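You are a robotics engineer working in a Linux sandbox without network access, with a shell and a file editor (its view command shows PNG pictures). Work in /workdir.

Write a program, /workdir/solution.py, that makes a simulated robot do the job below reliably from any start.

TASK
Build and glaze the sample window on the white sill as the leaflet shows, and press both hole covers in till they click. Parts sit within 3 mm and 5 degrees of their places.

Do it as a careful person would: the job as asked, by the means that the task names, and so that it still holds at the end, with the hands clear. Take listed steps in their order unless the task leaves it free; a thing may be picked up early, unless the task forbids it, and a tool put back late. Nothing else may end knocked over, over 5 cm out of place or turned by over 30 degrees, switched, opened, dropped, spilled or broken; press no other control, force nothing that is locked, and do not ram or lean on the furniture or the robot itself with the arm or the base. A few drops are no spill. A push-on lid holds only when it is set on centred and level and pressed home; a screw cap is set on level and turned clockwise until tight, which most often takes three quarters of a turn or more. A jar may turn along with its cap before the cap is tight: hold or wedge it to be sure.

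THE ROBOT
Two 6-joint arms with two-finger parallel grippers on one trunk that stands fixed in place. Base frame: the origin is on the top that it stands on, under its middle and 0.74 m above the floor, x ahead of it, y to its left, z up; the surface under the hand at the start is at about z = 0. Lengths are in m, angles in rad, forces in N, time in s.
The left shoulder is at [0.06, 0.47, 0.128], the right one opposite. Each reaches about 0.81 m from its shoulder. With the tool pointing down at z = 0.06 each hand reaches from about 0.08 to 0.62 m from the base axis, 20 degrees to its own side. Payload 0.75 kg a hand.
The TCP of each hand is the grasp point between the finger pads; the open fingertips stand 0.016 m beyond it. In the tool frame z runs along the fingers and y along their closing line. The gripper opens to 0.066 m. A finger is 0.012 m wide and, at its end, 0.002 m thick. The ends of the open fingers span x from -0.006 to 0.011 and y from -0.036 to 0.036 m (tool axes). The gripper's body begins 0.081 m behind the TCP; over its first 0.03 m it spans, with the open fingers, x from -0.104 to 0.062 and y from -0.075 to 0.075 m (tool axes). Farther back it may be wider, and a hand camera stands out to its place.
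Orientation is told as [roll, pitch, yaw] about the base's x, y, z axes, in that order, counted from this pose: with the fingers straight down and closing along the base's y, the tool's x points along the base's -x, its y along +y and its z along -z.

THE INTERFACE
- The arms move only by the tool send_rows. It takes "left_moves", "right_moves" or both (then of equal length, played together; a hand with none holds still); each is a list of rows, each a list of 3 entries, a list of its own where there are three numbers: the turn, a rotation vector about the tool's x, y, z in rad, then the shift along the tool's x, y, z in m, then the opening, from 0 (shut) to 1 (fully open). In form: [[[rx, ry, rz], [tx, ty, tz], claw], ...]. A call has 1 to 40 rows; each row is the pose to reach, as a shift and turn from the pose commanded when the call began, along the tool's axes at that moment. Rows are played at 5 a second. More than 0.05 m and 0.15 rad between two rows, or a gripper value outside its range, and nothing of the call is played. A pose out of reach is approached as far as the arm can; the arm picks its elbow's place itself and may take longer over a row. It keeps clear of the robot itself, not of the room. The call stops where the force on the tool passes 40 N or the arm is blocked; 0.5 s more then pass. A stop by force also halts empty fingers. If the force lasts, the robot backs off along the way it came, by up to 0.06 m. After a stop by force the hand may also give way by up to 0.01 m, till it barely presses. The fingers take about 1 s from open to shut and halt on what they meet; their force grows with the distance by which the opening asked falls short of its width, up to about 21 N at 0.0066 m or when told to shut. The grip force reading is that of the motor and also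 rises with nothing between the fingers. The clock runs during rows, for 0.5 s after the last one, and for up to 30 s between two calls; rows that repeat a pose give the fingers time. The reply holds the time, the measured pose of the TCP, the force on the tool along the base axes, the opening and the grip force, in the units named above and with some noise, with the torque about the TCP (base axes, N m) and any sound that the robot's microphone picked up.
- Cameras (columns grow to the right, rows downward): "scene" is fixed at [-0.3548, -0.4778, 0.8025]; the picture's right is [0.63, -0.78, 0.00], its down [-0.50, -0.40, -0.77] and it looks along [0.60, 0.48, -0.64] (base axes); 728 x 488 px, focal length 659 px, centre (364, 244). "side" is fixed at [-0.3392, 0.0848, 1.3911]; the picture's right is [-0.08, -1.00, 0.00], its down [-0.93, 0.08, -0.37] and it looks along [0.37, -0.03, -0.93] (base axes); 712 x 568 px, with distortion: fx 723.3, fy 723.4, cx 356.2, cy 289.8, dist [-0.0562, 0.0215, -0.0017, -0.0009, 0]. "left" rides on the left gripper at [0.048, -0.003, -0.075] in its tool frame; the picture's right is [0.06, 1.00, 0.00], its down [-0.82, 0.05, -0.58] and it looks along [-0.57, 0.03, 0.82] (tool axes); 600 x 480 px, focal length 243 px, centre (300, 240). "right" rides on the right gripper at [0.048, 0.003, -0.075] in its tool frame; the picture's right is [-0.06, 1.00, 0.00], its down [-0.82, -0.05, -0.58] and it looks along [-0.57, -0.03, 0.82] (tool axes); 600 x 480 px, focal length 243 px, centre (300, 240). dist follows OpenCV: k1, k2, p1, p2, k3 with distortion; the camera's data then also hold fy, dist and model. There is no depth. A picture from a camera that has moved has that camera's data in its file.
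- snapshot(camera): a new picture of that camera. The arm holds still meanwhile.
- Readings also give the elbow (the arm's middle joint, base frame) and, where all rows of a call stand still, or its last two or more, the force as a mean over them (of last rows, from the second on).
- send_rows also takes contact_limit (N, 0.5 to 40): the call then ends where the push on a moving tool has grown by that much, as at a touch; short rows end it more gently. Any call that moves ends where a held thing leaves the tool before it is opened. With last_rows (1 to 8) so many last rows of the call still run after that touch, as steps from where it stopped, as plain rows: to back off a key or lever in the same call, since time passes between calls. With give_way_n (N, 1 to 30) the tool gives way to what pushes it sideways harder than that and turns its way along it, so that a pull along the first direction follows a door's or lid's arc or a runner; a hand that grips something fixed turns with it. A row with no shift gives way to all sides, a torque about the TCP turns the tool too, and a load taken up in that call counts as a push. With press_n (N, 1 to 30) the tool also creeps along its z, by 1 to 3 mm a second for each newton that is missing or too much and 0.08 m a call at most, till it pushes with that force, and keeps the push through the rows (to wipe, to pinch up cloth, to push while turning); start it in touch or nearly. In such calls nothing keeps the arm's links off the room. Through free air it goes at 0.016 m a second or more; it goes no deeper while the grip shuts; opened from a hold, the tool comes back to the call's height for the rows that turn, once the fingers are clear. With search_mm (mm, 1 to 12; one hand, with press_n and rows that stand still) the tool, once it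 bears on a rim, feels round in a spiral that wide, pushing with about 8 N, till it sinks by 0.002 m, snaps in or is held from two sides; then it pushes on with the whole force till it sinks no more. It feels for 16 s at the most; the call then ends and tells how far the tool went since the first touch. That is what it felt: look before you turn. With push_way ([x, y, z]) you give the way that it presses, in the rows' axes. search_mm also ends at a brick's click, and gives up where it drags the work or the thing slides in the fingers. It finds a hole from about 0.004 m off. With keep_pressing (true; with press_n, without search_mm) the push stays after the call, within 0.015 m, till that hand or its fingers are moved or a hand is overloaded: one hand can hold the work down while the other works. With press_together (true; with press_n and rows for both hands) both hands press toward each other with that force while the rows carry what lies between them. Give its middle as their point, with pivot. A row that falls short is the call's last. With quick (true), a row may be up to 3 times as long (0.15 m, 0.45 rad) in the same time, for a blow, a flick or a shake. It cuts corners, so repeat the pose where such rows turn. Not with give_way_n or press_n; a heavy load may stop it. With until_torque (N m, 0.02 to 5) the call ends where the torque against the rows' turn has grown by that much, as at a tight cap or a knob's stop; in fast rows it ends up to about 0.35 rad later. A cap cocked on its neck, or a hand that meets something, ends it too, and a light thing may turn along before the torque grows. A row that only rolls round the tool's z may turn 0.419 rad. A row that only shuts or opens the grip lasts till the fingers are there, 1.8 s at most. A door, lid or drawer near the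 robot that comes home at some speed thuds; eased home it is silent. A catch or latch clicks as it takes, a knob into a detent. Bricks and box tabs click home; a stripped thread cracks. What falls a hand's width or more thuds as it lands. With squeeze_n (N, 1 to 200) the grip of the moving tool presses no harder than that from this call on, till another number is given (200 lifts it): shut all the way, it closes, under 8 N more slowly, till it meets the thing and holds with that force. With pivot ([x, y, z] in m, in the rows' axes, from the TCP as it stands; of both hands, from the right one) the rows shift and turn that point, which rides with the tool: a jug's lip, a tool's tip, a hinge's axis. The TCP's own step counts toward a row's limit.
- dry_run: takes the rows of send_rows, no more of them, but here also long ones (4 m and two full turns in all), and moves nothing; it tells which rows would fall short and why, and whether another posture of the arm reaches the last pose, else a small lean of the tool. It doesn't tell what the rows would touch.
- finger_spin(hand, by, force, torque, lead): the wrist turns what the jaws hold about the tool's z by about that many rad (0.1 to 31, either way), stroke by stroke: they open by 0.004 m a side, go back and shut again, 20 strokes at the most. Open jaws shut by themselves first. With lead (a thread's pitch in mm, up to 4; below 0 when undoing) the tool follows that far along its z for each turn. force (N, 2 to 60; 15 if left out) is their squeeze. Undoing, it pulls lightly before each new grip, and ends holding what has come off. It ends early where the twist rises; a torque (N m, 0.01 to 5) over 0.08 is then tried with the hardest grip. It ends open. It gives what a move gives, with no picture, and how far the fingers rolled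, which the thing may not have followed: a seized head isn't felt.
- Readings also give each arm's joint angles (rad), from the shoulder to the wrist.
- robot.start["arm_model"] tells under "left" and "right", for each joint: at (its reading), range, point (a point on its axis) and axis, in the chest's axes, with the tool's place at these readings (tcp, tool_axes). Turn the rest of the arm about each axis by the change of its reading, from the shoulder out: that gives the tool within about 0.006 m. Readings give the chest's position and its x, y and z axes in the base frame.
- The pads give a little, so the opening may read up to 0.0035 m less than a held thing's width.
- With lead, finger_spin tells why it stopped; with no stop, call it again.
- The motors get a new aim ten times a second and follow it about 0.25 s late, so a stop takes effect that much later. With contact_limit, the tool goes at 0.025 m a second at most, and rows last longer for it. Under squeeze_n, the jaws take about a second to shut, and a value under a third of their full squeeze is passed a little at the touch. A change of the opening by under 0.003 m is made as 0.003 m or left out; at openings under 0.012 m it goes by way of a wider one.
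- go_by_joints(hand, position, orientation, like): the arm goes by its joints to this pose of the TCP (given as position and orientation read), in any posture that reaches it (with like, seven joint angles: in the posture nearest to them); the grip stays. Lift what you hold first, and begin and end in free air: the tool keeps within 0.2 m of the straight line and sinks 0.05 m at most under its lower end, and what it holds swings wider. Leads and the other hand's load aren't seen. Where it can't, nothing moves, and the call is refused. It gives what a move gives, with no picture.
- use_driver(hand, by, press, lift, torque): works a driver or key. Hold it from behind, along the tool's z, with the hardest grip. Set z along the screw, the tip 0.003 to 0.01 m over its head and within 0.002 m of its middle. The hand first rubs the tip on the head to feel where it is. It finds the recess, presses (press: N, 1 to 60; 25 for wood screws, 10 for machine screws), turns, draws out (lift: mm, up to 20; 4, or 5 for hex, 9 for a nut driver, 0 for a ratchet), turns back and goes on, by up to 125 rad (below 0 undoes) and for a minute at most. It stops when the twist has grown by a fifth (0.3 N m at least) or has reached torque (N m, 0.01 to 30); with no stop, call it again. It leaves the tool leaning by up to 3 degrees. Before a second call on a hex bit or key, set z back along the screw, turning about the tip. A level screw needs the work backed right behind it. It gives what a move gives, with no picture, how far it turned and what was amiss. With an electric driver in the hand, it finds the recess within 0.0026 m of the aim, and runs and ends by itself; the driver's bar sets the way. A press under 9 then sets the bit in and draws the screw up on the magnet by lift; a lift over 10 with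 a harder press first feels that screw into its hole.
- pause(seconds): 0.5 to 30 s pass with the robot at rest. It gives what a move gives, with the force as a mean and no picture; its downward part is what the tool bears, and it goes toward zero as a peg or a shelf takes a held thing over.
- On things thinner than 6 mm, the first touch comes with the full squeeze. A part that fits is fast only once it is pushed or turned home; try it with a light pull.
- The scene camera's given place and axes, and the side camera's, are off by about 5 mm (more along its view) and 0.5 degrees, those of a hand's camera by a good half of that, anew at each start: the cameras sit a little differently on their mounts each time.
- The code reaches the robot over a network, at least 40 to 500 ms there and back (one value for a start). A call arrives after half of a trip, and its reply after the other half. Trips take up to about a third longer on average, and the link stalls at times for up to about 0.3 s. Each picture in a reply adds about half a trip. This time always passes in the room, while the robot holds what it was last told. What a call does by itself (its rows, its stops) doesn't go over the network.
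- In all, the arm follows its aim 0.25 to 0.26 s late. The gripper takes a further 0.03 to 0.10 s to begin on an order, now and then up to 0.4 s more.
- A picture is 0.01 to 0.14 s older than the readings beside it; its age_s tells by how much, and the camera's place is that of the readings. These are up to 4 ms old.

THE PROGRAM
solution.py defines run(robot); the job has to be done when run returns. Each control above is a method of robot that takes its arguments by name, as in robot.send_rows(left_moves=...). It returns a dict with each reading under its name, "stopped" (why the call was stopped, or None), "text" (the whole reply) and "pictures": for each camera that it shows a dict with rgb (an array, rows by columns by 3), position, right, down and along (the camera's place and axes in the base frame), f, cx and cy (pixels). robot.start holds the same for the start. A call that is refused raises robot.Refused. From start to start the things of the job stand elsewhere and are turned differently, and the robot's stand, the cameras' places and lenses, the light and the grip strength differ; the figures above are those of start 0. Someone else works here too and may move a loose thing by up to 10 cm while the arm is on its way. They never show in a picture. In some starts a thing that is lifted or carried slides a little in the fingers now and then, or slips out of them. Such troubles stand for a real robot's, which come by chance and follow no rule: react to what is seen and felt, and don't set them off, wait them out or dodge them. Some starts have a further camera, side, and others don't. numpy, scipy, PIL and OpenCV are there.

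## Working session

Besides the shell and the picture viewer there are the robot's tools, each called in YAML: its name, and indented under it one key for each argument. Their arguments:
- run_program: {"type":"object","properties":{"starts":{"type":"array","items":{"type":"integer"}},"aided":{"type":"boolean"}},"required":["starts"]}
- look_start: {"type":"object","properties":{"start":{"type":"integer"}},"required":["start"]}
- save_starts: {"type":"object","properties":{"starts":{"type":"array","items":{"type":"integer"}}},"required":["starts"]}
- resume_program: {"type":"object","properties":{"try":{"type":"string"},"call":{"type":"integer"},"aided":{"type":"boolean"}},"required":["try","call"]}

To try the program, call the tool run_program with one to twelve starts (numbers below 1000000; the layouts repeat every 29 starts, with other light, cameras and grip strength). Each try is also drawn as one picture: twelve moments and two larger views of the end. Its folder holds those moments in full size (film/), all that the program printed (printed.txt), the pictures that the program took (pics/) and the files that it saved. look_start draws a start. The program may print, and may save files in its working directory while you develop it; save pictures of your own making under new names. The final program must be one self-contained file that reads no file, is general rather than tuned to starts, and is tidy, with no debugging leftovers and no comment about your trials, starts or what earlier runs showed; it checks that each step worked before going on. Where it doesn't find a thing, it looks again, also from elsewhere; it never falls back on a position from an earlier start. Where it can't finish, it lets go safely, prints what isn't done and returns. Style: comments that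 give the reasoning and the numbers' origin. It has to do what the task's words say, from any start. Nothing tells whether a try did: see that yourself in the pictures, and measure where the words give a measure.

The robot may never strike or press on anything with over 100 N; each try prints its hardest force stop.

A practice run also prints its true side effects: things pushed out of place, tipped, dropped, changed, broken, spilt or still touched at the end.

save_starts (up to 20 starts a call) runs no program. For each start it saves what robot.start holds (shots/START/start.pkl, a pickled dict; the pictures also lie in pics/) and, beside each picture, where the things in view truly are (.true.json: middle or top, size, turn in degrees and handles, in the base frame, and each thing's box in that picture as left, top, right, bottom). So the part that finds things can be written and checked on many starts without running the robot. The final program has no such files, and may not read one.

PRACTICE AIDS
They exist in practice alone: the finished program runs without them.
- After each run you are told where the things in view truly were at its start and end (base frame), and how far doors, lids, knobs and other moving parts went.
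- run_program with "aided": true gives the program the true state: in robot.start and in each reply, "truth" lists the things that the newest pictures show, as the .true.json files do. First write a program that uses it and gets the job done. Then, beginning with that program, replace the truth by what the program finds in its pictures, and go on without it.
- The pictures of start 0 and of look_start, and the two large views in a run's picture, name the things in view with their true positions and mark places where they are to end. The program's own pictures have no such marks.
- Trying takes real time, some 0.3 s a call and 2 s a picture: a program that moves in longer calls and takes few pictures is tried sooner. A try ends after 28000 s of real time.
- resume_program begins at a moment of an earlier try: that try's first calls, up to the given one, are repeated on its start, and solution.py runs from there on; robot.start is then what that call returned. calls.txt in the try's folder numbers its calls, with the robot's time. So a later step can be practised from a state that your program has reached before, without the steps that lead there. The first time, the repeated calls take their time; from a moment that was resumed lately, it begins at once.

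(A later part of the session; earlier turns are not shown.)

run_program:
  starts: [2071,2072,2073,2074,2075,2076,2077,2078,2079,2080,2095,2124]
  aided: false

```text
start 2071: the program ran to its end; ended at 982 s after 633 calls; force stops 0; side effects: none; picture: runs/046_start2071/film.png
truly, at the start (base frame, m): frame spigot middle [0.438, -0.141, 0.023], turned -141.0 degrees; white window stile middle [0.186, -0.355, 0.052], turned -104.0 degrees; frame spigot middle [0.232, -0.214, 0.023], turned 45.0 degrees; white window mullion middle [0.265, -0.384, 0.052], turned 163.0 degrees; frame spigot middle [0.171, -0.292, 0.023], turned 75.0 degrees; white window stile middle [0.282, -0.513, 0.052], turned -89.0 degrees; blue setting block middle [0.185, 0.316, 0.009], turned 82.0 degrees; blue setting block middle [0.6, 0.208, 0.009], turned -93.0 degrees; blue setting block middle [0.425, 0.082, 0.009], turned -51.0 degrees; blue setting block middle [0.482, 0.179, 0.009], turned -43.0 degrees; green tinted pane middle [0.371, 0.265, 0.055], turned -90.0 degrees; blue tinted pane middle [0.431, 0.265, 0.055], turned -90.0 degrees; white head rail middle [0.195, 0.068, 0.019], turned 80.0 degrees; black hole cover middle [0.35, -0.41, 0.008], turned 40.0 degrees; black hole cover middle [0.429, -0.314, 0.008], turned -146.0 degrees; leaflet middle [0.581, -0.139, 0.133], turned -87.0 degrees
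truly, at the end (base frame, m): frame spigot middle [0.341, 0.098, 0.043], turned -90.0 degrees; white window stile middle [0.341, 0.094, 0.092], turned -90.0 degrees; white window mullion middle [0.341, -0.081, 0.092], turned 90.0 degrees; frame spigot middle [0.341, -0.258, 0.043], turned -90.0 degrees; white window stile middle [0.342, -0.254, 0.092], turned 90.0 degrees; blue setting block middle [0.341, 0.046, 0.044], turned 90.0 degrees; blue setting block middle [0.341, -0.028, 0.044], turned -90.0 degrees; blue setting block middle [0.341, -0.206, 0.044], turned -89.0 degrees; blue setting block middle [0.341, -0.132, 0.044], turned 90.0 degrees; green tinted pane middle [0.341, 0.008, 0.092], turned -90.0 degrees; blue tinted pane middle [0.342, -0.169, 0.092], turned 90.0 degrees; white head rail middle [0.341, -0.08, 0.148], turned 90.0 degrees; black hole cover middle [0.342, -0.258, 0.167], turned 143.0 degrees; black hole cover middle [0.341, 0.098, 0.167], turned -63.0 degrees; tongued end channel middle [0.25, 0.756, 0.043], turned -86.0 degrees; leaflet middle [0.581, -0.139, 0.133], turned -87.0 degrees
The window is built and both covers have clicked.

start 2072: the program ran to its end; ended at 1132 s after 558 calls; force stops 0; side effects: none; picture: runs/046_start2072/film.png
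truly, at the start (base frame, m): frame spigot middle [0.414, -0.418, 0.023], turned -180.0 degrees; white window stile middle [0.409, -0.351, 0.052], turned -121.0 degrees; frame spigot middle [0.316, -0.477, 0.023], turned -92.0 degrees; white window mullion middle [0.462, -0.147, 0.052], turned -175.0 degrees; frame spigot middle [0.132, -0.239, 0.023], turned -126.0 degrees; white window stile middle [0.212, -0.478, 0.052], turned 75.0 degrees; blue setting block middle [0.465, 0.061, 0.009], turned -36.0 degrees; blue setting block middle [0.463, 0.236, 0.009], turned -86.0 degrees; blue setting block middle [0.489, 0.287, 0.009], turned 171.0 degrees; blue setting block middle [0.217, 0.251, 0.009], turned -176.0 degrees; green tinted pane middle [0.371, 0.365, 0.055], turned -90.0 degrees; blue tinted pane middle [0.431, 0.365, 0.055], turned -90.0 degrees; white head rail middle [0.171, 0.006, 0.019], turned 79.0 degrees; black hole cover middle [0.451, -0.088, 0.008], turned -93.0 degrees; black hole cover middle [0.136, -0.338, 0.008], turned 101.0 degrees; leaflet middle [0.612, 0.004, 0.133], turned -91.0 degrees
truly, at the end (base frame, m): frame spigot middle [0.341, 0.02, 0.043], turned 90.0 degrees; white window stile middle [0.341, 0.194, 0.092], turned -90.0 degrees; frame spigot middle [0.341, -0.158, 0.043], turned 90.0 degrees; white window mullion middle [0.34, 0.021, 0.092], turned -90.0 degrees; frame spigot middle [0.341, 0.198, 0.043], turned 90.0 degrees; white window stile middle [0.34, -0.153, 0.092], turned 90.0 degrees; blue setting block middle [0.341, -0.107, 0.044], turned -90.0 degrees; blue setting block middle [0.341, -0.032, 0.044], turned 90.0 degrees; blue setting block middle [0.341, 0.146, 0.044], turned 90.0 degrees; blue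 setting block middle [0.341, 0.071, 0.044], turned -90.0 degrees; green tinted pane middle [0.341, 0.111, 0.092], turned -90.0 degrees; blue tinted pane middle [0.341, -0.069, 0.092], turned -90.0 degrees; white head rail middle [0.341, 0.021, 0.148], turned -90.0 degrees; black hole cover middle [0.341, 0.199, 0.167], turned -137.0 degrees; black hole cover middle [0.34, -0.157, 0.167], turned 52.0 degrees
The window is built and both covers have clicked.

start 2073: the program ran to its end; ended at 957 s after 509 calls; force stops 0; side effects: none; picture: runs/046_start2073/film.png
truly, at the start (base frame, m): frame spigot middle [0.28, -0.163, 0.023], turned 84.0 degrees; white window stile middle [0.473, -0.339, 0.052], turned -132.0 degrees; frame spigot middle [0.476, -0.188, 0.023], turned -5.0 degrees; white window mullion middle [0.044, -0.281, 0.052], turned -132.0 degrees; frame spigot middle [0.362, -0.381, 0.023], turned 147.0 degrees; white window stile middle [0.428, -0.184, 0.052], turned -120.0 degrees; blue setting block middle [0.259, 0.339, 0.009], turned 83.0 degrees; blue setting block middle [0.102, 0.203, 0.009], turned 179.0 degrees; blue setting block middle [0.459, 0.194, 0.009], turned -132.0 degrees; blue setting block middle [0.164, 0.124, 0.009], turned -27.0 degrees; green tinted pane middle [0.371, 0.365, 0.055], turned -90.0 degrees; blue tinted pane middle [0.431, 0.365, 0.055], turned -90.0 degrees; white head rail middle [0.236, 0.084, 0.019], turned -84.0 degrees; black hole cover middle [0.437, -0.011, 0.008], turned 30.0 degrees; black hole cover middle [0.257, -0.4, 0.008], turned 86.0 degrees; leaflet middle [0.611, -0.001, 0.133], turned -90.0 degrees
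truly, at the end (base frame, m): frame spigot middle [0.341, 0.198, 0.043], turned 90.0 degrees; white window stile middle [0.341, -0.153, 0.092], turned 90.0 degrees; frame spigot middle [0.341, 0.02, 0.043], turned -90.0 degrees; white window mullion middle [0.341, 0.02, 0.092], turned 90.0 degrees; frame spigot middle [0.341, -0.158, 0.043], turned 90.0 degrees; white window stile middle [0.342, 0.193, 0.092], turned -90.0 degrees; blue setting block middle [0.342, 0.146, 0.044], turned -90.0 degrees; blue setting block middle [0.341, 0.072, 0.044], turned 90.0 degrees; blue setting block middle [0.341, -0.032, 0.044], turned -90.0 degrees; blue setting block middle [0.341, -0.106, 0.044], turned 90.0 degrees; green tinted pane middle [0.341, 0.109, 0.092], turned -90.0 degrees; blue tinted pane middle [0.342, -0.069, 0.092], turned 90.0 degrees; white head rail middle [0.342, 0.02, 0.148], turned -90.0 degrees; black hole cover middle [0.341, 0.198, 0.167], turned 35.0 degrees; black hole cover middle [0.342, -0.158, 0.167], turned 170.0 degrees
The window is built and both covers have clicked.

start 2074: the program ran to its end; ended at 823 s after 555 calls; force stops 0; side effects: none; picture: runs/046_start2074/film.png
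truly, at the start (base frame, m): frame spigot middle [0.456, -0.217, 0.023], turned -176.0 degrees; white window stile middle [0.418, 0.08, 0.052], turned -116.0 degrees; frame spigot middle [0.399, -0.331, 0.023], turned -17.0 degrees; white window mullion middle [0.019, -0.249, 0.052], turned 0.0 degrees; frame spigot middle [0.147, -0.342, 0.023], turned 99.0 degrees; white window stile middle [0.286, -0.32, 0.052], turned 46.0 degrees; blue setting block middle [0.423, 0.236, 0.009], turned -124.0 degrees; blue setting block middle [0.263, 0.013, 0.009], turned -126.0 degrees; blue setting block middle [0.245, 0.198, 0.009], turned 143.0 degrees; blue setting block middle [0.234, 0.366, 0.009], turned -50.0 degrees; green tinted pane middle [0.371, 0.365, 0.055], turned -90.0 degrees; blue tinted pane middle [0.431, 0.365, 0.055], turned -90.0 degrees; white head rail middle [0.126, 0.094, 0.019], turned -79.0 degrees; black hole cover middle [0.414, -0.109, 0.008], turned 90.0 degrees; black hole cover middle [0.465, -0.304, 0.008], turned 19.0 degrees; leaflet middle [0.564, 0.054, 0.133], turned -90.0 degrees
truly, at the end (base frame, m): frame spigot middle [0.341, 0.198, 0.043], turned -90.0 degrees; white window stile middle [0.341, 0.194, 0.092], turned -90.0 degrees; frame spigot middle [0.341, 0.02, 0.043], turned -90.0 degrees; white window mullion middle [0.341, 0.02, 0.092], turned 90.0 degrees; frame spigot middle [0.341, -0.158, 0.043], turned -90.0 degrees; white window stile middle [0.341, -0.154, 0.092], turned 90.0 degrees; blue setting block middle [0.341, 0.072, 0.044], turned 90.0 degrees; blue setting block middle [0.341, -0.106, 0.044], turned -90.0 degrees; blue setting block middle [0.341, -0.032, 0.044], turned 90.0 degrees; blue setting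 block middle [0.341, 0.146, 0.044], turned -90.0 degrees; green tinted pane middle [0.34, 0.11, 0.092], turned -90.0 degrees; blue tinted pane middle [0.342, -0.07, 0.092], turned -90.0 degrees; white head rail middle [0.341, 0.02, 0.148], turned -90.0 degrees; black hole cover middle [0.34, 0.198, 0.167], turned 128.0 degrees; black hole cover middle [0.341, -0.158, 0.167], turned 142.0 degrees
The window is built and both covers have clicked.

start 2075: the program ran to its end; ended at 852 s after 580 calls; force stops 0; side effects: none; picture: runs/046_start2075/film.png
truly, at the start (base frame, m): frame spigot middle [0.449, -0.168, 0.023], turned 21.0 degrees; white window stile middle [0.316, -0.31, 0.052], turned -97.0 degrees; frame spigot middle [0.263, -0.032, 0.023], turned 28.0 degrees; white window mullion middle [0.523, -0.197, 0.052], turned 9.0 degrees; frame spigot middle [0.43, -0.097, 0.023], turned 95.0 degrees; white window stile middle [0.464, -0.29, 0.052], turned -139.0 degrees; blue setting block middle [0.266, 0.178, 0.009], turned -84.0 degrees; blue setting block middle [0.181, 0.37, 0.009], turned -135.0 degrees; blue setting block middle [0.208, 0.556, 0.009], turned -1.0 degrees; blue setting block middle [0.319, 0.517, 0.009], turned 178.0 degrees; green tinted pane middle [0.371, 0.415, 0.055], turned -90.0 degrees; blue tinted pane middle [0.431, 0.415, 0.055], turned -90.0 degrees; white head rail middle [0.181, 0.067, 0.019], turned 97.0 degrees; black hole cover middle [0.374, -0.273, 0.008], turned 103.0 degrees; black hole cover middle [0.325, -0.262, 0.008], turned -142.0 degrees; leaflet middle [0.586, 0.076, 0.133], turned -93.0 degrees
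truly, at the end (base frame, m): frame spigot middle [0.341, -0.108, 0.043], turned -90.0 degrees; white window stile middle [0.342, -0.104, 0.092], turned 90.0 degrees; frame spigot middle [0.341, 0.248, 0.043], turned 90.0 degrees; white window mullion middle [0.342, 0.069, 0.092], turned 90.0 degrees; frame spigot middle [0.341, 0.07, 0.043], turned 90.0 degrees; white window stile middle [0.342, 0.243, 0.092], turned -90.0 degrees; blue setting block middle [0.341, -0.056, 0.044], turned -90.0 degrees; blue setting block middle [0.341, 0.018, 0.044], turned 90.0 degrees; blue setting block middle [0.342, 0.195, 0.044], turned -90.0 degrees; blue setting block middle [0.342, 0.122, 0.044], turned 90.0 degrees; green tinted pane middle [0.342, 0.159, 0.092], turned -90.0 degrees; blue tinted pane middle [0.341, -0.021, 0.092], turned 90.0 degrees; white head rail middle [0.342, 0.07, 0.148], turned 90.0 degrees; black hole cover middle [0.342, -0.108, 0.167], turned -146.0 degrees; black hole cover middle [0.341, 0.248, 0.167], turned -96.0 degrees
The window is built and both covers have clicked.

start 2076: the program ran to its end; ended at 973 s after 584 calls; force stops 0; side effects: none; picture: runs/046_start2076/film.png
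truly, at the start (base frame, m): frame spigot middle [0.39, -0.245, 0.023], turned -98.0 degrees; white window stile middle [0.022, -0.176, 0.052], turned -13.0 degrees; frame spigot middle [0.311, -0.179, 0.023], turned 70.0 degrees; white window mullion middle [-0.006, -0.319, 0.052], turned 115.0 degrees; frame spigot middle [0.379, -0.204, 0.023], turned 2.0 degrees; white window stile middle [0.352, -0.354, 0.052], turned 97.0 degrees; blue setting block middle [0.441, 0.355, 0.009], turned -137.0 degrees; blue setting block middle [0.542, 0.328, 0.009], turned -86.0 degrees; blue setting block middle [0.273, 0.332, 0.009], turned 152.0 degrees; blue setting block middle [0.271, 0.45, 0.009], turned 7.0 degrees; green tinted pane middle [0.321, 0.415, 0.055], turned -90.0 degrees; blue tinted pane middle [0.381, 0.415, 0.055], turned -90.0 degrees; white head rail middle [0.145, 0.17, 0.019], turned -76.0 degrees; black hole cover middle [0.143, -0.093, 0.008], turned -84.0 degrees; black hole cover middle [0.533, -0.302, 0.008], turned -19.0 degrees; leaflet middle [0.533, 0.064, 0.133], turned -101.0 degrees
truly, at the end (base frame, m): frame spigot middle [0.291, -0.108, 0.043], turned -90.0 degrees; white window stile middle [0.292, 0.243, 0.092], turned -90.0 degrees; frame spigot middle [0.291, 0.248, 0.043], turned -90.0 degrees; white window mullion middle [0.292, 0.07, 0.092], turned -90.0 degrees; frame spigot middle [0.291, 0.07, 0.043], turned -90.0 degrees; white window stile middle [0.291, -0.104, 0.092], turned 90.0 degrees; blue setting block middle [0.292, 0.121, 0.044], turned -90.0 degrees; blue setting block middle [0.291, -0.057, 0.044], turned -90.0 degrees; blue setting block middle [0.291, 0.018, 0.044], turned 90.0 degrees; blue setting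 block middle [0.292, 0.195, 0.044], turned -90.0 degrees; green tinted pane middle [0.292, 0.159, 0.092], turned 90.0 degrees; blue tinted pane middle [0.292, -0.019, 0.092], turned 90.0 degrees; white head rail middle [0.292, 0.07, 0.148], turned -90.0 degrees; black hole cover middle [0.292, 0.248, 0.167], turned -64.0 degrees; black hole cover middle [0.291, -0.108, 0.167], turned 121.0 degrees
The window is built and both covers have clicked.

start 2077: the program ran to its end; ended at 881 s after 546 calls; force stops 0; side effects: none; picture: runs/046_start2077/film.png
truly, at the start (base frame, m): frame spigot middle [0.276, -0.305, 0.023], turned 53.0 degrees; white window stile middle [0.187, -0.108, 0.052], turned -131.0 degrees; frame spigot middle [0.052, -0.338, 0.023], turned 164.0 degrees; white window mullion middle [0.363, -0.37, 0.052], turned -31.0 degrees; frame spigot middle [0.094, -0.299, 0.023], turned -109.0 degrees; white window stile middle [0.384, -0.099, 0.052], turned 69.0 degrees; blue setting block middle [0.078, 0.299, 0.009], turned 180.0 degrees; blue setting block middle [0.523, 0.312, 0.009], turned -50.0 degrees; blue setting block middle [0.456, 0.315, 0.009], turned -63.0 degrees; blue setting block middle [0.388, 0.223, 0.009], turned 5.0 degrees; green tinted pane middle [0.321, 0.415, 0.055], turned -90.0 degrees; blue tinted pane middle [0.381, 0.415, 0.055], turned -90.0 degrees; white head rail middle [0.138, 0.122, 0.019], turned -89.0 degrees; black hole cover middle [0.371, -0.212, 0.008], turned 114.0 degrees; black hole cover middle [-0.015, -0.131, 0.008], turned 98.0 degrees; leaflet middle [0.565, 0.041, 0.133], turned -89.0 degrees
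truly, at the end (base frame, m): frame spigot middle [0.291, 0.07, 0.043], turned 90.0 degrees; white window stile middle [0.291, -0.104, 0.092], turned 90.0 degrees; frame spigot middle [0.291, -0.108, 0.043], turned 90.0 degrees; white window mullion middle [0.291, 0.07, 0.092], turned -90.0 degrees; frame spigot middle [0.291, 0.248, 0.043], turned 90.0 degrees; white window stile middle [0.291, 0.243, 0.092], turned -90.0 degrees; blue setting block middle [0.291, 0.018, 0.044], turned 90.0 degrees; blue setting block middle [0.291, 0.122, 0.044], turned 90.0 degrees; blue setting block middle [0.292, 0.196, 0.044], turned 90.0 degrees; blue setting block middle [0.291, -0.056, 0.044], turned -90.0 degrees; green tinted pane middle [0.291, 0.16, 0.092], turned -90.0 degrees; blue tinted pane middle [0.291, -0.02, 0.092], turned -90.0 degrees; white head rail middle [0.291, 0.07, 0.148], turned -90.0 degrees; black hole cover middle [0.291, -0.108, 0.167], turned -142.0 degrees; black hole cover middle [0.291, 0.248, 0.167], turned 35.0 degrees
The window is built and both covers have clicked.

start 2078: the program ran to its end; ended at 957 s after 535 calls; force stops 0; side effects: none; picture: runs/046_start2078/film.png
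truly, at the start (base frame, m): frame spigot middle [0.34, -0.293, 0.023], turned 11.0 degrees; white window stile middle [0.4, -0.122, 0.052], turned 15.0 degrees; frame spigot middle [0.263, -0.324, 0.023], turned -106.0 degrees; white window mullion middle [0.049, -0.336, 0.052], turned -18.0 degrees; frame spigot middle [0.243, -0.173, 0.023], turned -85.0 degrees; white window stile middle [0.405, -0.302, 0.052], turned -72.0 degrees; blue setting block middle [0.428, 0.333, 0.009], turned 18.0 degrees; blue setting block middle [0.054, 0.087, 0.009], turned 169.0 degrees; blue setting block middle [0.096, -0.024, 0.009], turned 142.0 degrees; blue setting block middle [0.222, 0.142, 0.009], turned -75.0 degrees; green tinted pane middle [0.321, 0.415, 0.055], turned -90.0 degrees; blue tinted pane middle [0.381, 0.415, 0.055], turned -90.0 degrees; white head rail middle [0.168, 0.042, 0.019], turned -89.0 degrees; black hole cover middle [0.42, -0.233, 0.008], turned -18.0 degrees; black hole cover middle [-0.045, -0.127, 0.008], turned 82.0 degrees; leaflet middle [0.561, 0.117, 0.133], turned -92.0 degrees
truly, at the end (base frame, m): frame spigot middle [0.291, 0.07, 0.043], turned 90.0 degrees; white window stile middle [0.292, 0.244, 0.092], turned -90.0 degrees; frame spigot middle [0.291, -0.108, 0.043], turned -90.0 degrees; white window mullion middle [0.292, 0.07, 0.092], turned 90.0 degrees; frame spigot middle [0.291, 0.248, 0.043], turned 90.0 degrees; white window stile middle [0.292, -0.103, 0.092], turned 90.0 degrees; blue setting block middle [0.291, 0.196, 0.044], turned -90.0 degrees; blue setting block middle [0.291, 0.018, 0.044], turned -90.0 degrees; blue setting block middle [0.291, -0.056, 0.044], turned 91.0 degrees; blue setting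 block middle [0.291, 0.122, 0.044], turned -90.0 degrees; green tinted pane middle [0.291, 0.16, 0.092], turned -90.0 degrees; blue tinted pane middle [0.291, -0.018, 0.092], turned -90.0 degrees; white head rail middle [0.292, 0.07, 0.148], turned -90.0 degrees; black hole cover middle [0.292, -0.108, 0.167], turned 31.0 degrees; black hole cover middle [0.292, 0.248, 0.167], turned -161.0 degrees
right hole cover: the hole cover is not where it was
The window is built and both covers have clicked.

start 2079: the program ran to its end; ended at 861 s after 504 calls; force stops 0; side effects: none; picture: runs/046_start2079/film.png
truly, at the start (base frame, m): frame spigot middle [0.361, -0.272, 0.023], turned 17.0 degrees; white window stile middle [0.173, -0.222, 0.052], turned -174.0 degrees; frame spigot middle [0.088, -0.068, 0.023], turned -38.0 degrees; white window mullion middle [0.442, -0.383, 0.052], turned 16.0 degrees; frame spigot middle [0.563, -0.376, 0.023], turned -1.0 degrees; white window stile middle [0.225, -0.498, 0.052], turned 43.0 degrees; blue setting block middle [0.162, 0.268, 0.009], turned 39.0 degrees; blue setting block middle [0.036, 0.21, 0.009], turned 179.0 degrees; blue setting block middle [0.587, 0.38, 0.009], turned -88.0 degrees; blue setting block middle [0.111, 0.12, 0.009], turned -131.0 degrees; green tinted pane middle [0.371, 0.365, 0.055], turned -90.0 degrees; blue tinted pane middle [0.431, 0.365, 0.055], turned -90.0 degrees; white head rail middle [0.46, -0.107, 0.019], turned 89.0 degrees; black hole cover middle [0.236, -0.01, 0.008], turned -158.0 degrees; black hole cover middle [0.245, -0.369, 0.008], turned -11.0 degrees; leaflet middle [0.604, -0.002, 0.133], turned -91.0 degrees
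truly, at the end (base frame, m): frame spigot middle [0.341, 0.02, 0.043], turned 89.0 degrees; white window stile middle [0.341, 0.194, 0.092], turned -90.0 degrees; frame spigot middle [0.341, 0.198, 0.043], turned -90.0 degrees; white window mullion middle [0.341, 0.02, 0.092], turned -90.0 degrees; white window stile middle [0.341, -0.154, 0.092], turned 90.0 degrees; blue setting block middle [0.341, 0.071, 0.044], turned 90.0 degrees; blue setting block middle [0.341, -0.032, 0.044], turned -90.0 degrees; blue setting block middle [0.341, 0.145, 0.044], turned -90.0 degrees; blue setting block middle [0.341, -0.106, 0.044], turned -90.0 degrees; green tinted pane middle [0.342, 0.11, 0.092], turned -90.0 degrees; blue tinted pane middle [0.341, -0.069, 0.092], turned -90.0 degrees; white head rail middle [0.341, 0.021, 0.148], turned 90.0 degrees; black hole cover middle [0.342, 0.199, 0.167], turned -174.0 degrees; black hole cover middle [0.341, -0.157, 0.167], turned 100.0 degrees
right hole cover: the hole cover is not where it was
The window is built and both covers have clicked.

start 2080: the program ran to its end; ended at 805 s after 511 calls; force stops 0; side effects: none; picture: runs/046_start2080/film.png
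truly, at the start (base frame, m): frame spigot middle [0.448, -0.386, 0.023], turned 134.0 degrees; white window stile middle [0.375, -0.235, 0.052], turned -178.0 degrees; frame spigot middle [0.479, -0.272, 0.023], turned 67.0 degrees; white window mullion middle [0.429, -0.482, 0.052], turned -76.0 degrees; frame spigot middle [0.347, -0.362, 0.023], turned 3.0 degrees; white window stile middle [0.185, -0.192, 0.052], turned -127.0 degrees; blue setting block middle [0.266, 0.182, 0.009], turned 91.0 degrees; blue setting block middle [0.18, 0.383, 0.009], turned -49.0 degrees; blue setting block middle [0.431, -0.039, 0.009], turned 36.0 degrees; blue setting block middle [0.279, 0.335, 0.009], turned -69.0 degrees; green tinted pane middle [0.371, 0.365, 0.055], turned -90.0 degrees; blue tinted pane middle [0.431, 0.365, 0.055], turned -90.0 degrees; white head rail middle [0.153, 0.049, 0.019], turned 82.0 degrees; black hole cover middle [0.435, -0.255, 0.008], turned 100.0 degrees; black hole cover middle [0.176, -0.375, 0.008], turned -175.0 degrees; leaflet middle [0.574, 0.067, 0.133], turned -86.0 degrees
truly, at the end (base frame, m): frame spigot middle [0.341, -0.158, 0.043], turned 90.0 degrees; white window stile middle [0.342, -0.153, 0.092], turned 90.0 degrees; frame spigot middle [0.341, 0.198, 0.043], turned -90.0 degrees; white window mullion middle [0.342, 0.02, 0.092], turned 90.0 degrees; white window stile middle [0.34, 0.193, 0.092], turned -90.0 degrees; blue setting block middle [0.341, -0.032, 0.044], turned 89.0 degrees; blue setting block middle [0.342, 0.146, 0.044], turned -90.0 degrees; blue setting block middle [0.341, -0.106, 0.044], turned 90.0 degrees; blue setting block middle [0.341, 0.071, 0.044], turned -90.0 degrees;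 green tinted pane middle [0.4, 0.368, 0.067], turned -90.0 degrees; blue tinted pane middle [0.433, 0.364, 0.055], turned -90.0 degrees; white head rail middle [0.153, 0.049, 0.019], turned 82.0 degrees; black hole cover middle [0.435, -0.255, 0.008], turned 100.0 degrees; black hole cover middle [0.176, -0.375, 0.008], turned -175.0 degrees
green pane: stopped in row 5 (left hand): the held thing left the tool; the commanded pose is now the measured one
Stopped: Hopeless('the green pane is nowhere to be seen')
Not done: green pane, blue pane, head rail, left hole cover, right hole cover

start 2095: the program ran to its end; ended at 1075 s after 597 calls; force stops 0; side effects: none; picture: runs/046_start2095/film.png
truly, at the start (base frame, m): frame spigot middle [0.164, -0.352, 0.023], turned -97.0 degrees; white window stile middle [0.292, -0.279, 0.052], turned -111.0 degrees; frame spigot middle [0.403, -0.043, 0.023], turned -128.0 degrees; white window mullion middle [0.445, -0.109, 0.052], turned 164.0 degrees; frame spigot middle [0.254, -0.118, 0.023], turned 49.0 degrees; white window stile middle [0.521, -0.227, 0.052], turned 105.0 degrees; blue setting block middle [0.216, 0.388, 0.009], turned -1.0 degrees; blue setting block middle [0.316, 0.447, 0.009], turned -55.0 degrees; blue setting block middle [0.246, 0.147, 0.009], turned 115.0 degrees; blue setting block middle [0.213, 0.293, 0.009], turned 168.0 degrees; green tinted pane middle [0.371, 0.365, 0.055], turned -90.0 degrees; blue tinted pane middle [0.431, 0.365, 0.055], turned -90.0 degrees; white head rail middle [0.159, -0.016, 0.019], turned -96.0 degrees; black hole cover middle [0.245, -0.171, 0.008], turned 44.0 degrees; black hole cover middle [0.435, -0.448, 0.008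], turned -100.0 degrees; leaflet middle [0.617, 0.033, 0.133], turned -88.0 degrees
truly, at the end (base frame, m): frame spigot middle [0.341, -0.158, 0.043], turned 90.0 degrees; white window stile middle [0.341, -0.154, 0.092], turned 90.0 degrees; frame spigot middle [0.341, 0.198, 0.043], turned -90.0 degrees; white window mullion middle [0.341, 0.02, 0.092], turned -90.0 degrees; frame spigot middle [0.341, 0.02, 0.043], turned 90.0 degrees; white window stile middle [0.341, 0.194, 0.092], turned -90.0 degrees; blue setting block middle [0.341, 0.071, 0.044], turned -90.0 degrees; blue setting block middle [0.341, 0.146, 0.044], turned 90.0 degrees; blue setting block middle [0.341, -0.106, 0.044], turned 90.0 degrees; blue setting block middle [0.341, -0.032, 0.044], turned -90.0 degrees; green tinted pane middle [0.341, 0.109, 0.092], turned -90.0 degrees; blue tinted pane middle [0.34, -0.069, 0.092], turned -90.0 degrees; white head rail middle [0.341, 0.021, 0.148], turned -90.0 degrees; black hole cover middle [0.341, 0.199, 0.167], turned 160.0 degrees; black hole cover middle [0.34, -0.157, 0.167], turned 50.0 degrees
blue pane: the blue pane has shifted too far in the fingers
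The window is built and both covers have clicked.

start 2124: the program ran to its end; ended at 884 s after 558 calls; force stops 0; side effects: none; picture: runs/046_start2124/film.png
truly, at the start (base frame, m): frame spigot middle [0.164, -0.352, 0.023], turned -97.0 degrees; white window stile middle [0.292, -0.279, 0.052], turned -111.0 degrees; frame spigot middle [0.403, -0.043, 0.023], turned -128.0 degrees; white window mullion middle [0.445, -0.109, 0.052], turned 164.0 degrees; frame spigot middle [0.254, -0.118, 0.023], turned 49.0 degrees; white window stile middle [0.521, -0.227, 0.052], turned 105.0 degrees; blue setting block middle [0.216, 0.388, 0.009], turned -1.0 degrees; blue setting block middle [0.316, 0.447, 0.009], turned -55.0 degrees; blue setting block middle [0.246, 0.147, 0.009], turned 115.0 degrees; blue setting block middle [0.213, 0.293, 0.009], turned 168.0 degrees; green tinted pane middle [0.371, 0.365, 0.055], turned -90.0 degrees; blue tinted pane middle [0.431, 0.365, 0.055], turned -90.0 degrees; white head rail middle [0.159, -0.016, 0.019], turned -96.0 degrees; black hole cover middle [0.245, -0.171, 0.008], turned 44.0 degrees; black hole cover middle [0.435, -0.448, 0.008], turned -100.0 degrees; leaflet middle [0.617, 0.033, 0.133], turned -88.0 degrees
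truly, at the end (base frame, m): frame spigot middle [0.341, -0.158, 0.043], turned 90.0 degrees; white window stile middle [0.341, -0.154, 0.092], turned 90.0 degrees; frame spigot middle [0.341, 0.198, 0.043], turned -90.0 degrees; white window mullion middle [0.341, 0.02, 0.092], turned -90.0 degrees; frame spigot middle [0.341, 0.02, 0.043], turned 90.0 degrees; white window stile middle [0.341, 0.194, 0.092], turned -90.0 degrees; blue setting block middle [0.341, 0.072, 0.044], turned -90.0 degrees; blue setting block middle [0.341, 0.146, 0.044], turned -90.0 degrees; blue setting block middle [0.341, -0.107, 0.044], turned -90.0 degrees; blue setting block middle [0.341, -0.032, 0.044], turned -90.0 degrees; green tinted pane middle [0.34, 0.109, 0.092], turned -90.0 degrees; blue tinted pane middle [0.341, -0.07, 0.092], turned -90.0 degrees; white head rail middle [0.341, 0.02, 0.148], turned 90.0 degrees; black hole cover middle [0.341, 0.198, 0.167], turned 0.0 degrees; black hole cover middle [0.341, -0.158, 0.167], turned -4.0 degrees
head rail: stopped in row 6 (left hand): the held thing left the tool; the commanded pose is now the measured one
The window is built and both covers have clicked.
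```

View /workdir/runs/046_start2080/film.png

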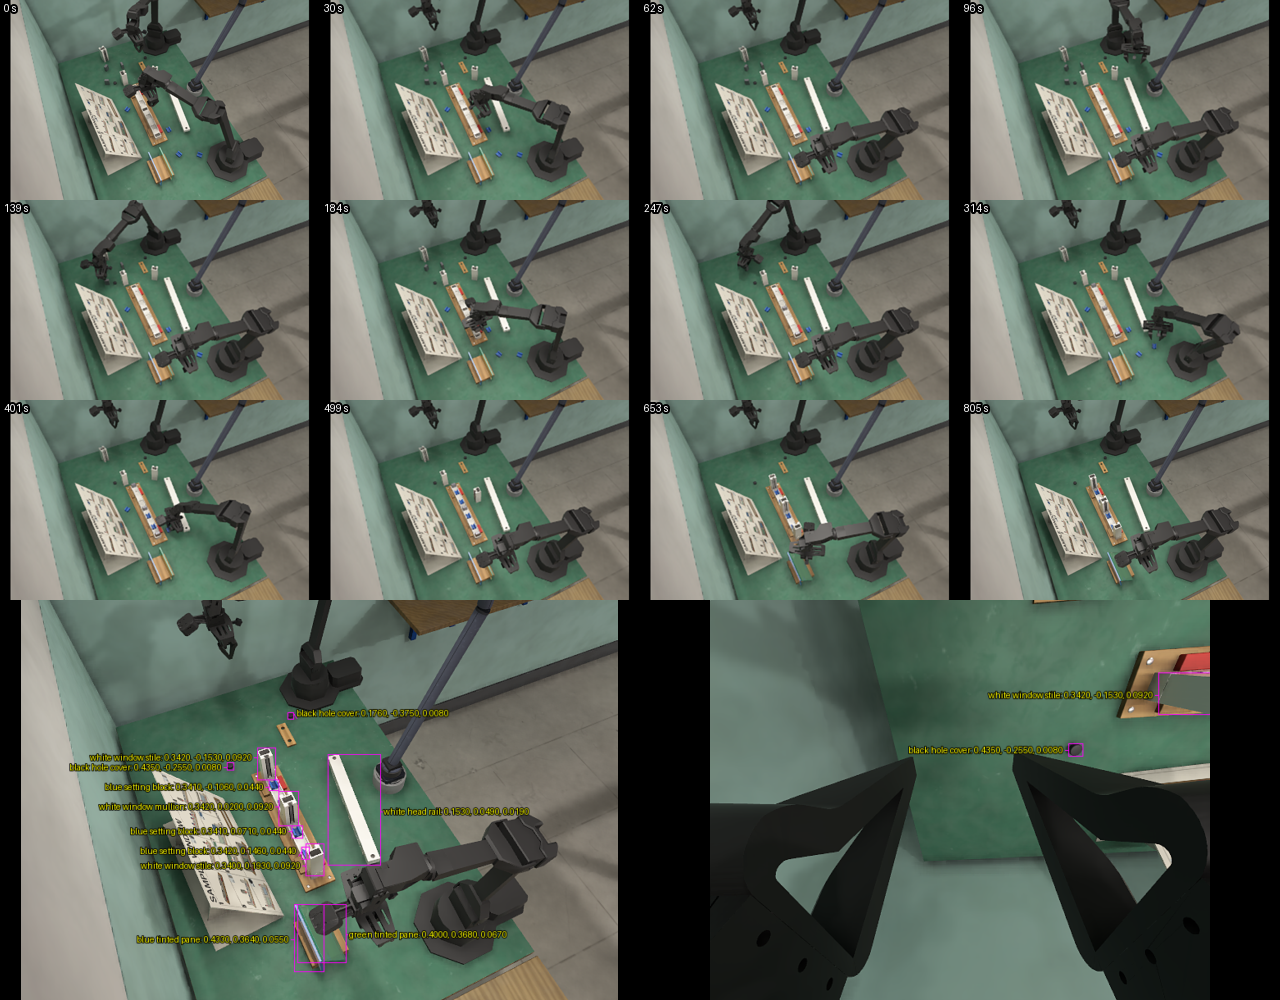

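```bash
cd /workdir/runs/046_start2080; tail -75 calls.txt | awk '{printf "%s:%s:%s ", $1,$2,substr($4,1,4)}'; echo; ls pics | grep png | tail -45 | tr '\n' ' '; cd ../..; sed -n 322,334p solution.py; sed -n 366,412p solution.py; sed -n 1356,1414p solution.py
```

```text
437:640.1:send 438:640.2:snap 439:641.3:send 440:642.6:send 441:643.8:send 442:646.0:send 443:653.4:send 444:653.6:snap 445:658.4:send 446:658.6:snap 447:663.5:send 448:663.6:snap 449:668.9:send 450:674.6:send 451:674.8:snap 452:678.9:send 453:679.1:snap 454:687.9:send 455:691.0:send 456:691.1:snap 457:693.9:send 458:694.1:snap 459:697.1:send 460:697.3:snap 461:700.1:send 462:700.3:snap 463:703.2:send 464:703.4:snap 465:705.4:send 466:710.9:send 467:711.1:snap 468:715.5:send 469:715.6:snap 470:724.4:send 471:727.5:send 472:727.9:snap 473:730.9:send 474:731.0:snap 475:734.0:send 476:734.2:snap 477:736.9:send 478:737.1:snap 479:740.3:send 480:740.5:snap 481:742.7:send 482:748.0:send 483:748.2:snap 484:752.9:send 485:753.1:snap 486:755.7:send 487:755.9:snap 488:758.7:send 489:758.9:snap 490:761.7:send 491:761.8:snap 492:764.5:send 493:764.7:snap 494:767.6:send 495:767.8:snap 496:773.4:send 497:778.7:send 498:778.9:snap 499:783.7:send 500:783.9:snap 501:786.4:send 502:786.6:snap 503:789.4:send 504:789.6:snap 505:792.4:send 506:792.6:snap 507:795.2:send 508:795.4:snap 509:798.4:send 510:798.5:snap 511:804.5:send 
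439_right.png 441_right.png 443_right.png 448_right.png 450_right.png 454_right.png 459_right.png 461_right.png 465_right.png 467_right.png 469_right.png 473_right.png 476_left.png 480_left.png 487_left.png 489_left.png 491_left.png 494_left.png 496_left.png 500_left.png 502_left.png 504_left.png 506_left.png 508_left.png 511_right.png 513_right.png 517_right.png 519_right.png 521_right.png 523_right.png 525_right.png 528_left.png 530_left.png 532_left.png 534_left.png 536_left.png 539_left.png 541_left.png 544_right.png 546_right.png 548_right.png 550_right.png 552_right.png 554_right.png 556_right.png 
PANE_HALF, PANE_HEIGHT = 75.4, 98.0


def make_pane(name):
    size = (-PANE_HALF, PANE_HALF, -2.75, 2.75, 0, PANE_HEIGHT)
    return Shape(name, box_edges(*size), [box(*size)], patch(BLUE, range(-70, 71, 20), [0], (40, 65, 93)))


RAIL_TOP, RAIL_SHOULDER, HOLE_X = 37.0, 15.0, 178.0


def make_rail():
RACK_SLOT_X, RACK_FLOOR = 30.0, 6.0


def make_rack():
    """The wooden block whose two slots run along y."""
    size = (-50, 50, -60, 60, 0, 30)
    # The panes tint most of the wood, so the outline on the table has to tell where it is.
    marks = (patch(WOOD, (-44, 0, 44), (-45, 0, 45), [28]) + patch(NOT_TABLE, (-46, -12, 12, 46), (-56, 56), [2])
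             + patch(NOT_TABLE, (-46, 46), (-20, 20), [2])
             + patch(TABLE, (-55, 55), (-50, 0, 50), [0]) + patch(TABLE, (-12, 0, 12), (-65, 65), [0]))
    return Shape('rack', box_edges(*size), [box(*size)], marks)


def make_tray():
    """The small wooden plate with two holes. It takes no part in the job, but is in the way."""
    size = (-16, 16, -50, 50, 0, 8)
    return Shape('tray', box_edges(*size), [box(*size)], patch(WOOD, (-12, 12), range(-45, 46, 18), [8]))


def make_leaflet():
    """A card, 420 wide and 265 high, that leans back by 30 degrees from its foot at x = 0."""
    lean = np.tan(30 * DEG)
    edges = ring([(0, -210, 2), (0, 210, 2), (265 * lean, 210, 265), (265 * lean, -210, 265)])
    marks = patch(TABLE, [-8], range(-200, 201, 40), [0])
    for z in (6, 30, 60, 100, 150, 200, 255):
        marks += patch(WHITE, [z * lean], (-204, -70, 70, 204), [z]) + patch(TABLE, [z * lean], (-218, 218), [z])
    steps = [box(z * lean, 193, -210, 210, z, z + 13.25) for z in np.arange(20) * 13.25]
    return Shape('leaflet', edges, [box(160, 193, -210, 210, 0, 3)], marks, steps, spacing=0.03)


def make_stand():
    """The robot's own trunk and the feet of its arms, in the base frame."""
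    bulk = [box(-55, 55, -40, 40, 0, 90), box(-40, 40, -55, 55, 0, 90)]
    bulk += [box(-0.3 * z - 45, -0.3 * z + 40, -40, 40, z, z + 70) for z in range(90, 500, 70)]
    for y in (-470, 470):
        bulk += [box(-140, 160, y - 45, y + 45, 0, 13), box(-10, 130, y - 75, y + 75, 0, 13),
                 box(15, 105, y - 100, y + 100, 0, 13), box(-130, 120, y - 30, y + 30, 0, 160),
                 box(-130, 105, y - 48, y + 48, 0, 160), box(30, 90, y - 60, y + 60, 0, 160)]
    return Shape('trunk', [], bulk, [], bulk, spacing=0.02)


JIG, SPIGOT, BLOCK, RAIL, COVER = make_jig(), make_spigot(), make_block(), make_rail(), make_cover()
STILE, MULLION = make_post('stile', [1]), make_post('mullion', [-1, 1])
PANES = GREEN_PANE, BLUE_PANE = make_pane('green pane'), make_pane('blue pane')
RACK, TRAY, LEAFLET, STAND = make_rack(), make_tray(), make_leaflet(), make_stand()


# ---------------------------------------------------------------------------

def grounded(shape, pose):
    """The pose raised or lowered till the shape stands on the table."""
    outline = np.vstack(shape.bodies) if shape.bodies else shape.corners
    return shift(z=-apply(pose, outline)[:, 2].min()) @ pose


def resting(shape, axis=0, angle=0):
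    """The shape tipped by angle (degrees) and set on the table, its middle over the origin."""
    return grounded(shape, turn(axis, angle * DEG) @ shift(*-shape.middle))


# How each part can come to rest, upright first. A cover on its side leans on its stem.
RESTS = {shape: [resting(shape)] + [resting(shape, *tip) for tip in tips] for shape, tips in {
    SPIGOT: [(0, 90), (1, 90)],
    BLOCK: [(0, 90), (1, 90), (0, 180)],
    STILE: [(0, 90), (0, -90), (1, 90), (1, -90), (0, 180)],
    MULLION: [(0, 90), (1, 90), (0, 180)],
    RAIL: [(0, 90), (0, 180)],
    COVER: [(0, 180), (0, 90), (0, 57)],
    GREEN_PANE: [], BLUE_PANE: [], RACK: [], TRAY: []}.items()}
# How many of an upright part's quarter turns have to be told apart.
QUARTERS = {SPIGOT: 2, BLOCK: 2, MULLION: 2, RAIL: 1, COVER: 1, BLUE_PANE: 1, RACK: 2, TRAY: 1}
CUBE_TURNS = from_twist(np.pad(Rotation.create_group('O').as_rotvec(), ((0, 0), (3, 0))))
CLEAR_FIT, FAINT_FIT = 0.56, 0.42   # a true fit finds 0.55 to 0.9 of its edges, a false one about 0.35
FOOT_RADIUS = 0.115


def resting_fit(shape, pose, sights, slack, reaches, blockers):
    """Fit a part that rests on something level: it may shift by slack, and turn about the upright."""
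    frame = shift(*apply(pose, shape.middle))
    return fit_edges(shape, pose, sights, frame, [slack, slack, MM, 0.005, 0.005, 0.1], reaches, blockers)


def turned_fit(shape, pose, sights, blockers):
    """The best fit of the part's quarter turns, which its colours can't tell apart. If none is
    clear, places round about and the turns between are tried too."""
    def best(at, turns, steps):
        middle = shift(*apply(at, shape.middle))
        starts = [flat_pose(0, 0, yaw_of(at)) @ shift(*step) @ flat_pose(0, 0, -yaw_of(at))
                  @ middle @ turn(2, angle) @ inverse(middle) @ at for angle in turns for step in steps]
        return max((resting_fit(shape, start, sights, 4 * MM, (7, 5, 3, 2, 2), blockers) for start in starts),
                   key=lambda fit: fit.gain)

    quarters = np.arange(QUARTERS.get(shape, 4) if pose[2, 2] > 0.9 else 4) * np.pi / 2
    around = max(0.005, 0.12 * norm(shape.high - shape.middle)) * np.vstack([np.eye(2), -np.eye(2)])
    fit = best(pose, quarters, [(0, 0)])
    if 0.15 < fit.support < 0.65:
        fit = max(fit, best(pose, np.r_[quarters - 0.5, quarters + 0.5], [(0, 0)]), best(pose, quarters, around),
                  key=lambda f: f.gain)
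    for _ in range(3 if fit.support > 0.25 else 0):
        moved = best(fit.pose, [0], around)
        if moved.gain < fit.gain + 0.03 * fit.found:
            break
        fit = moved
    return fit
```

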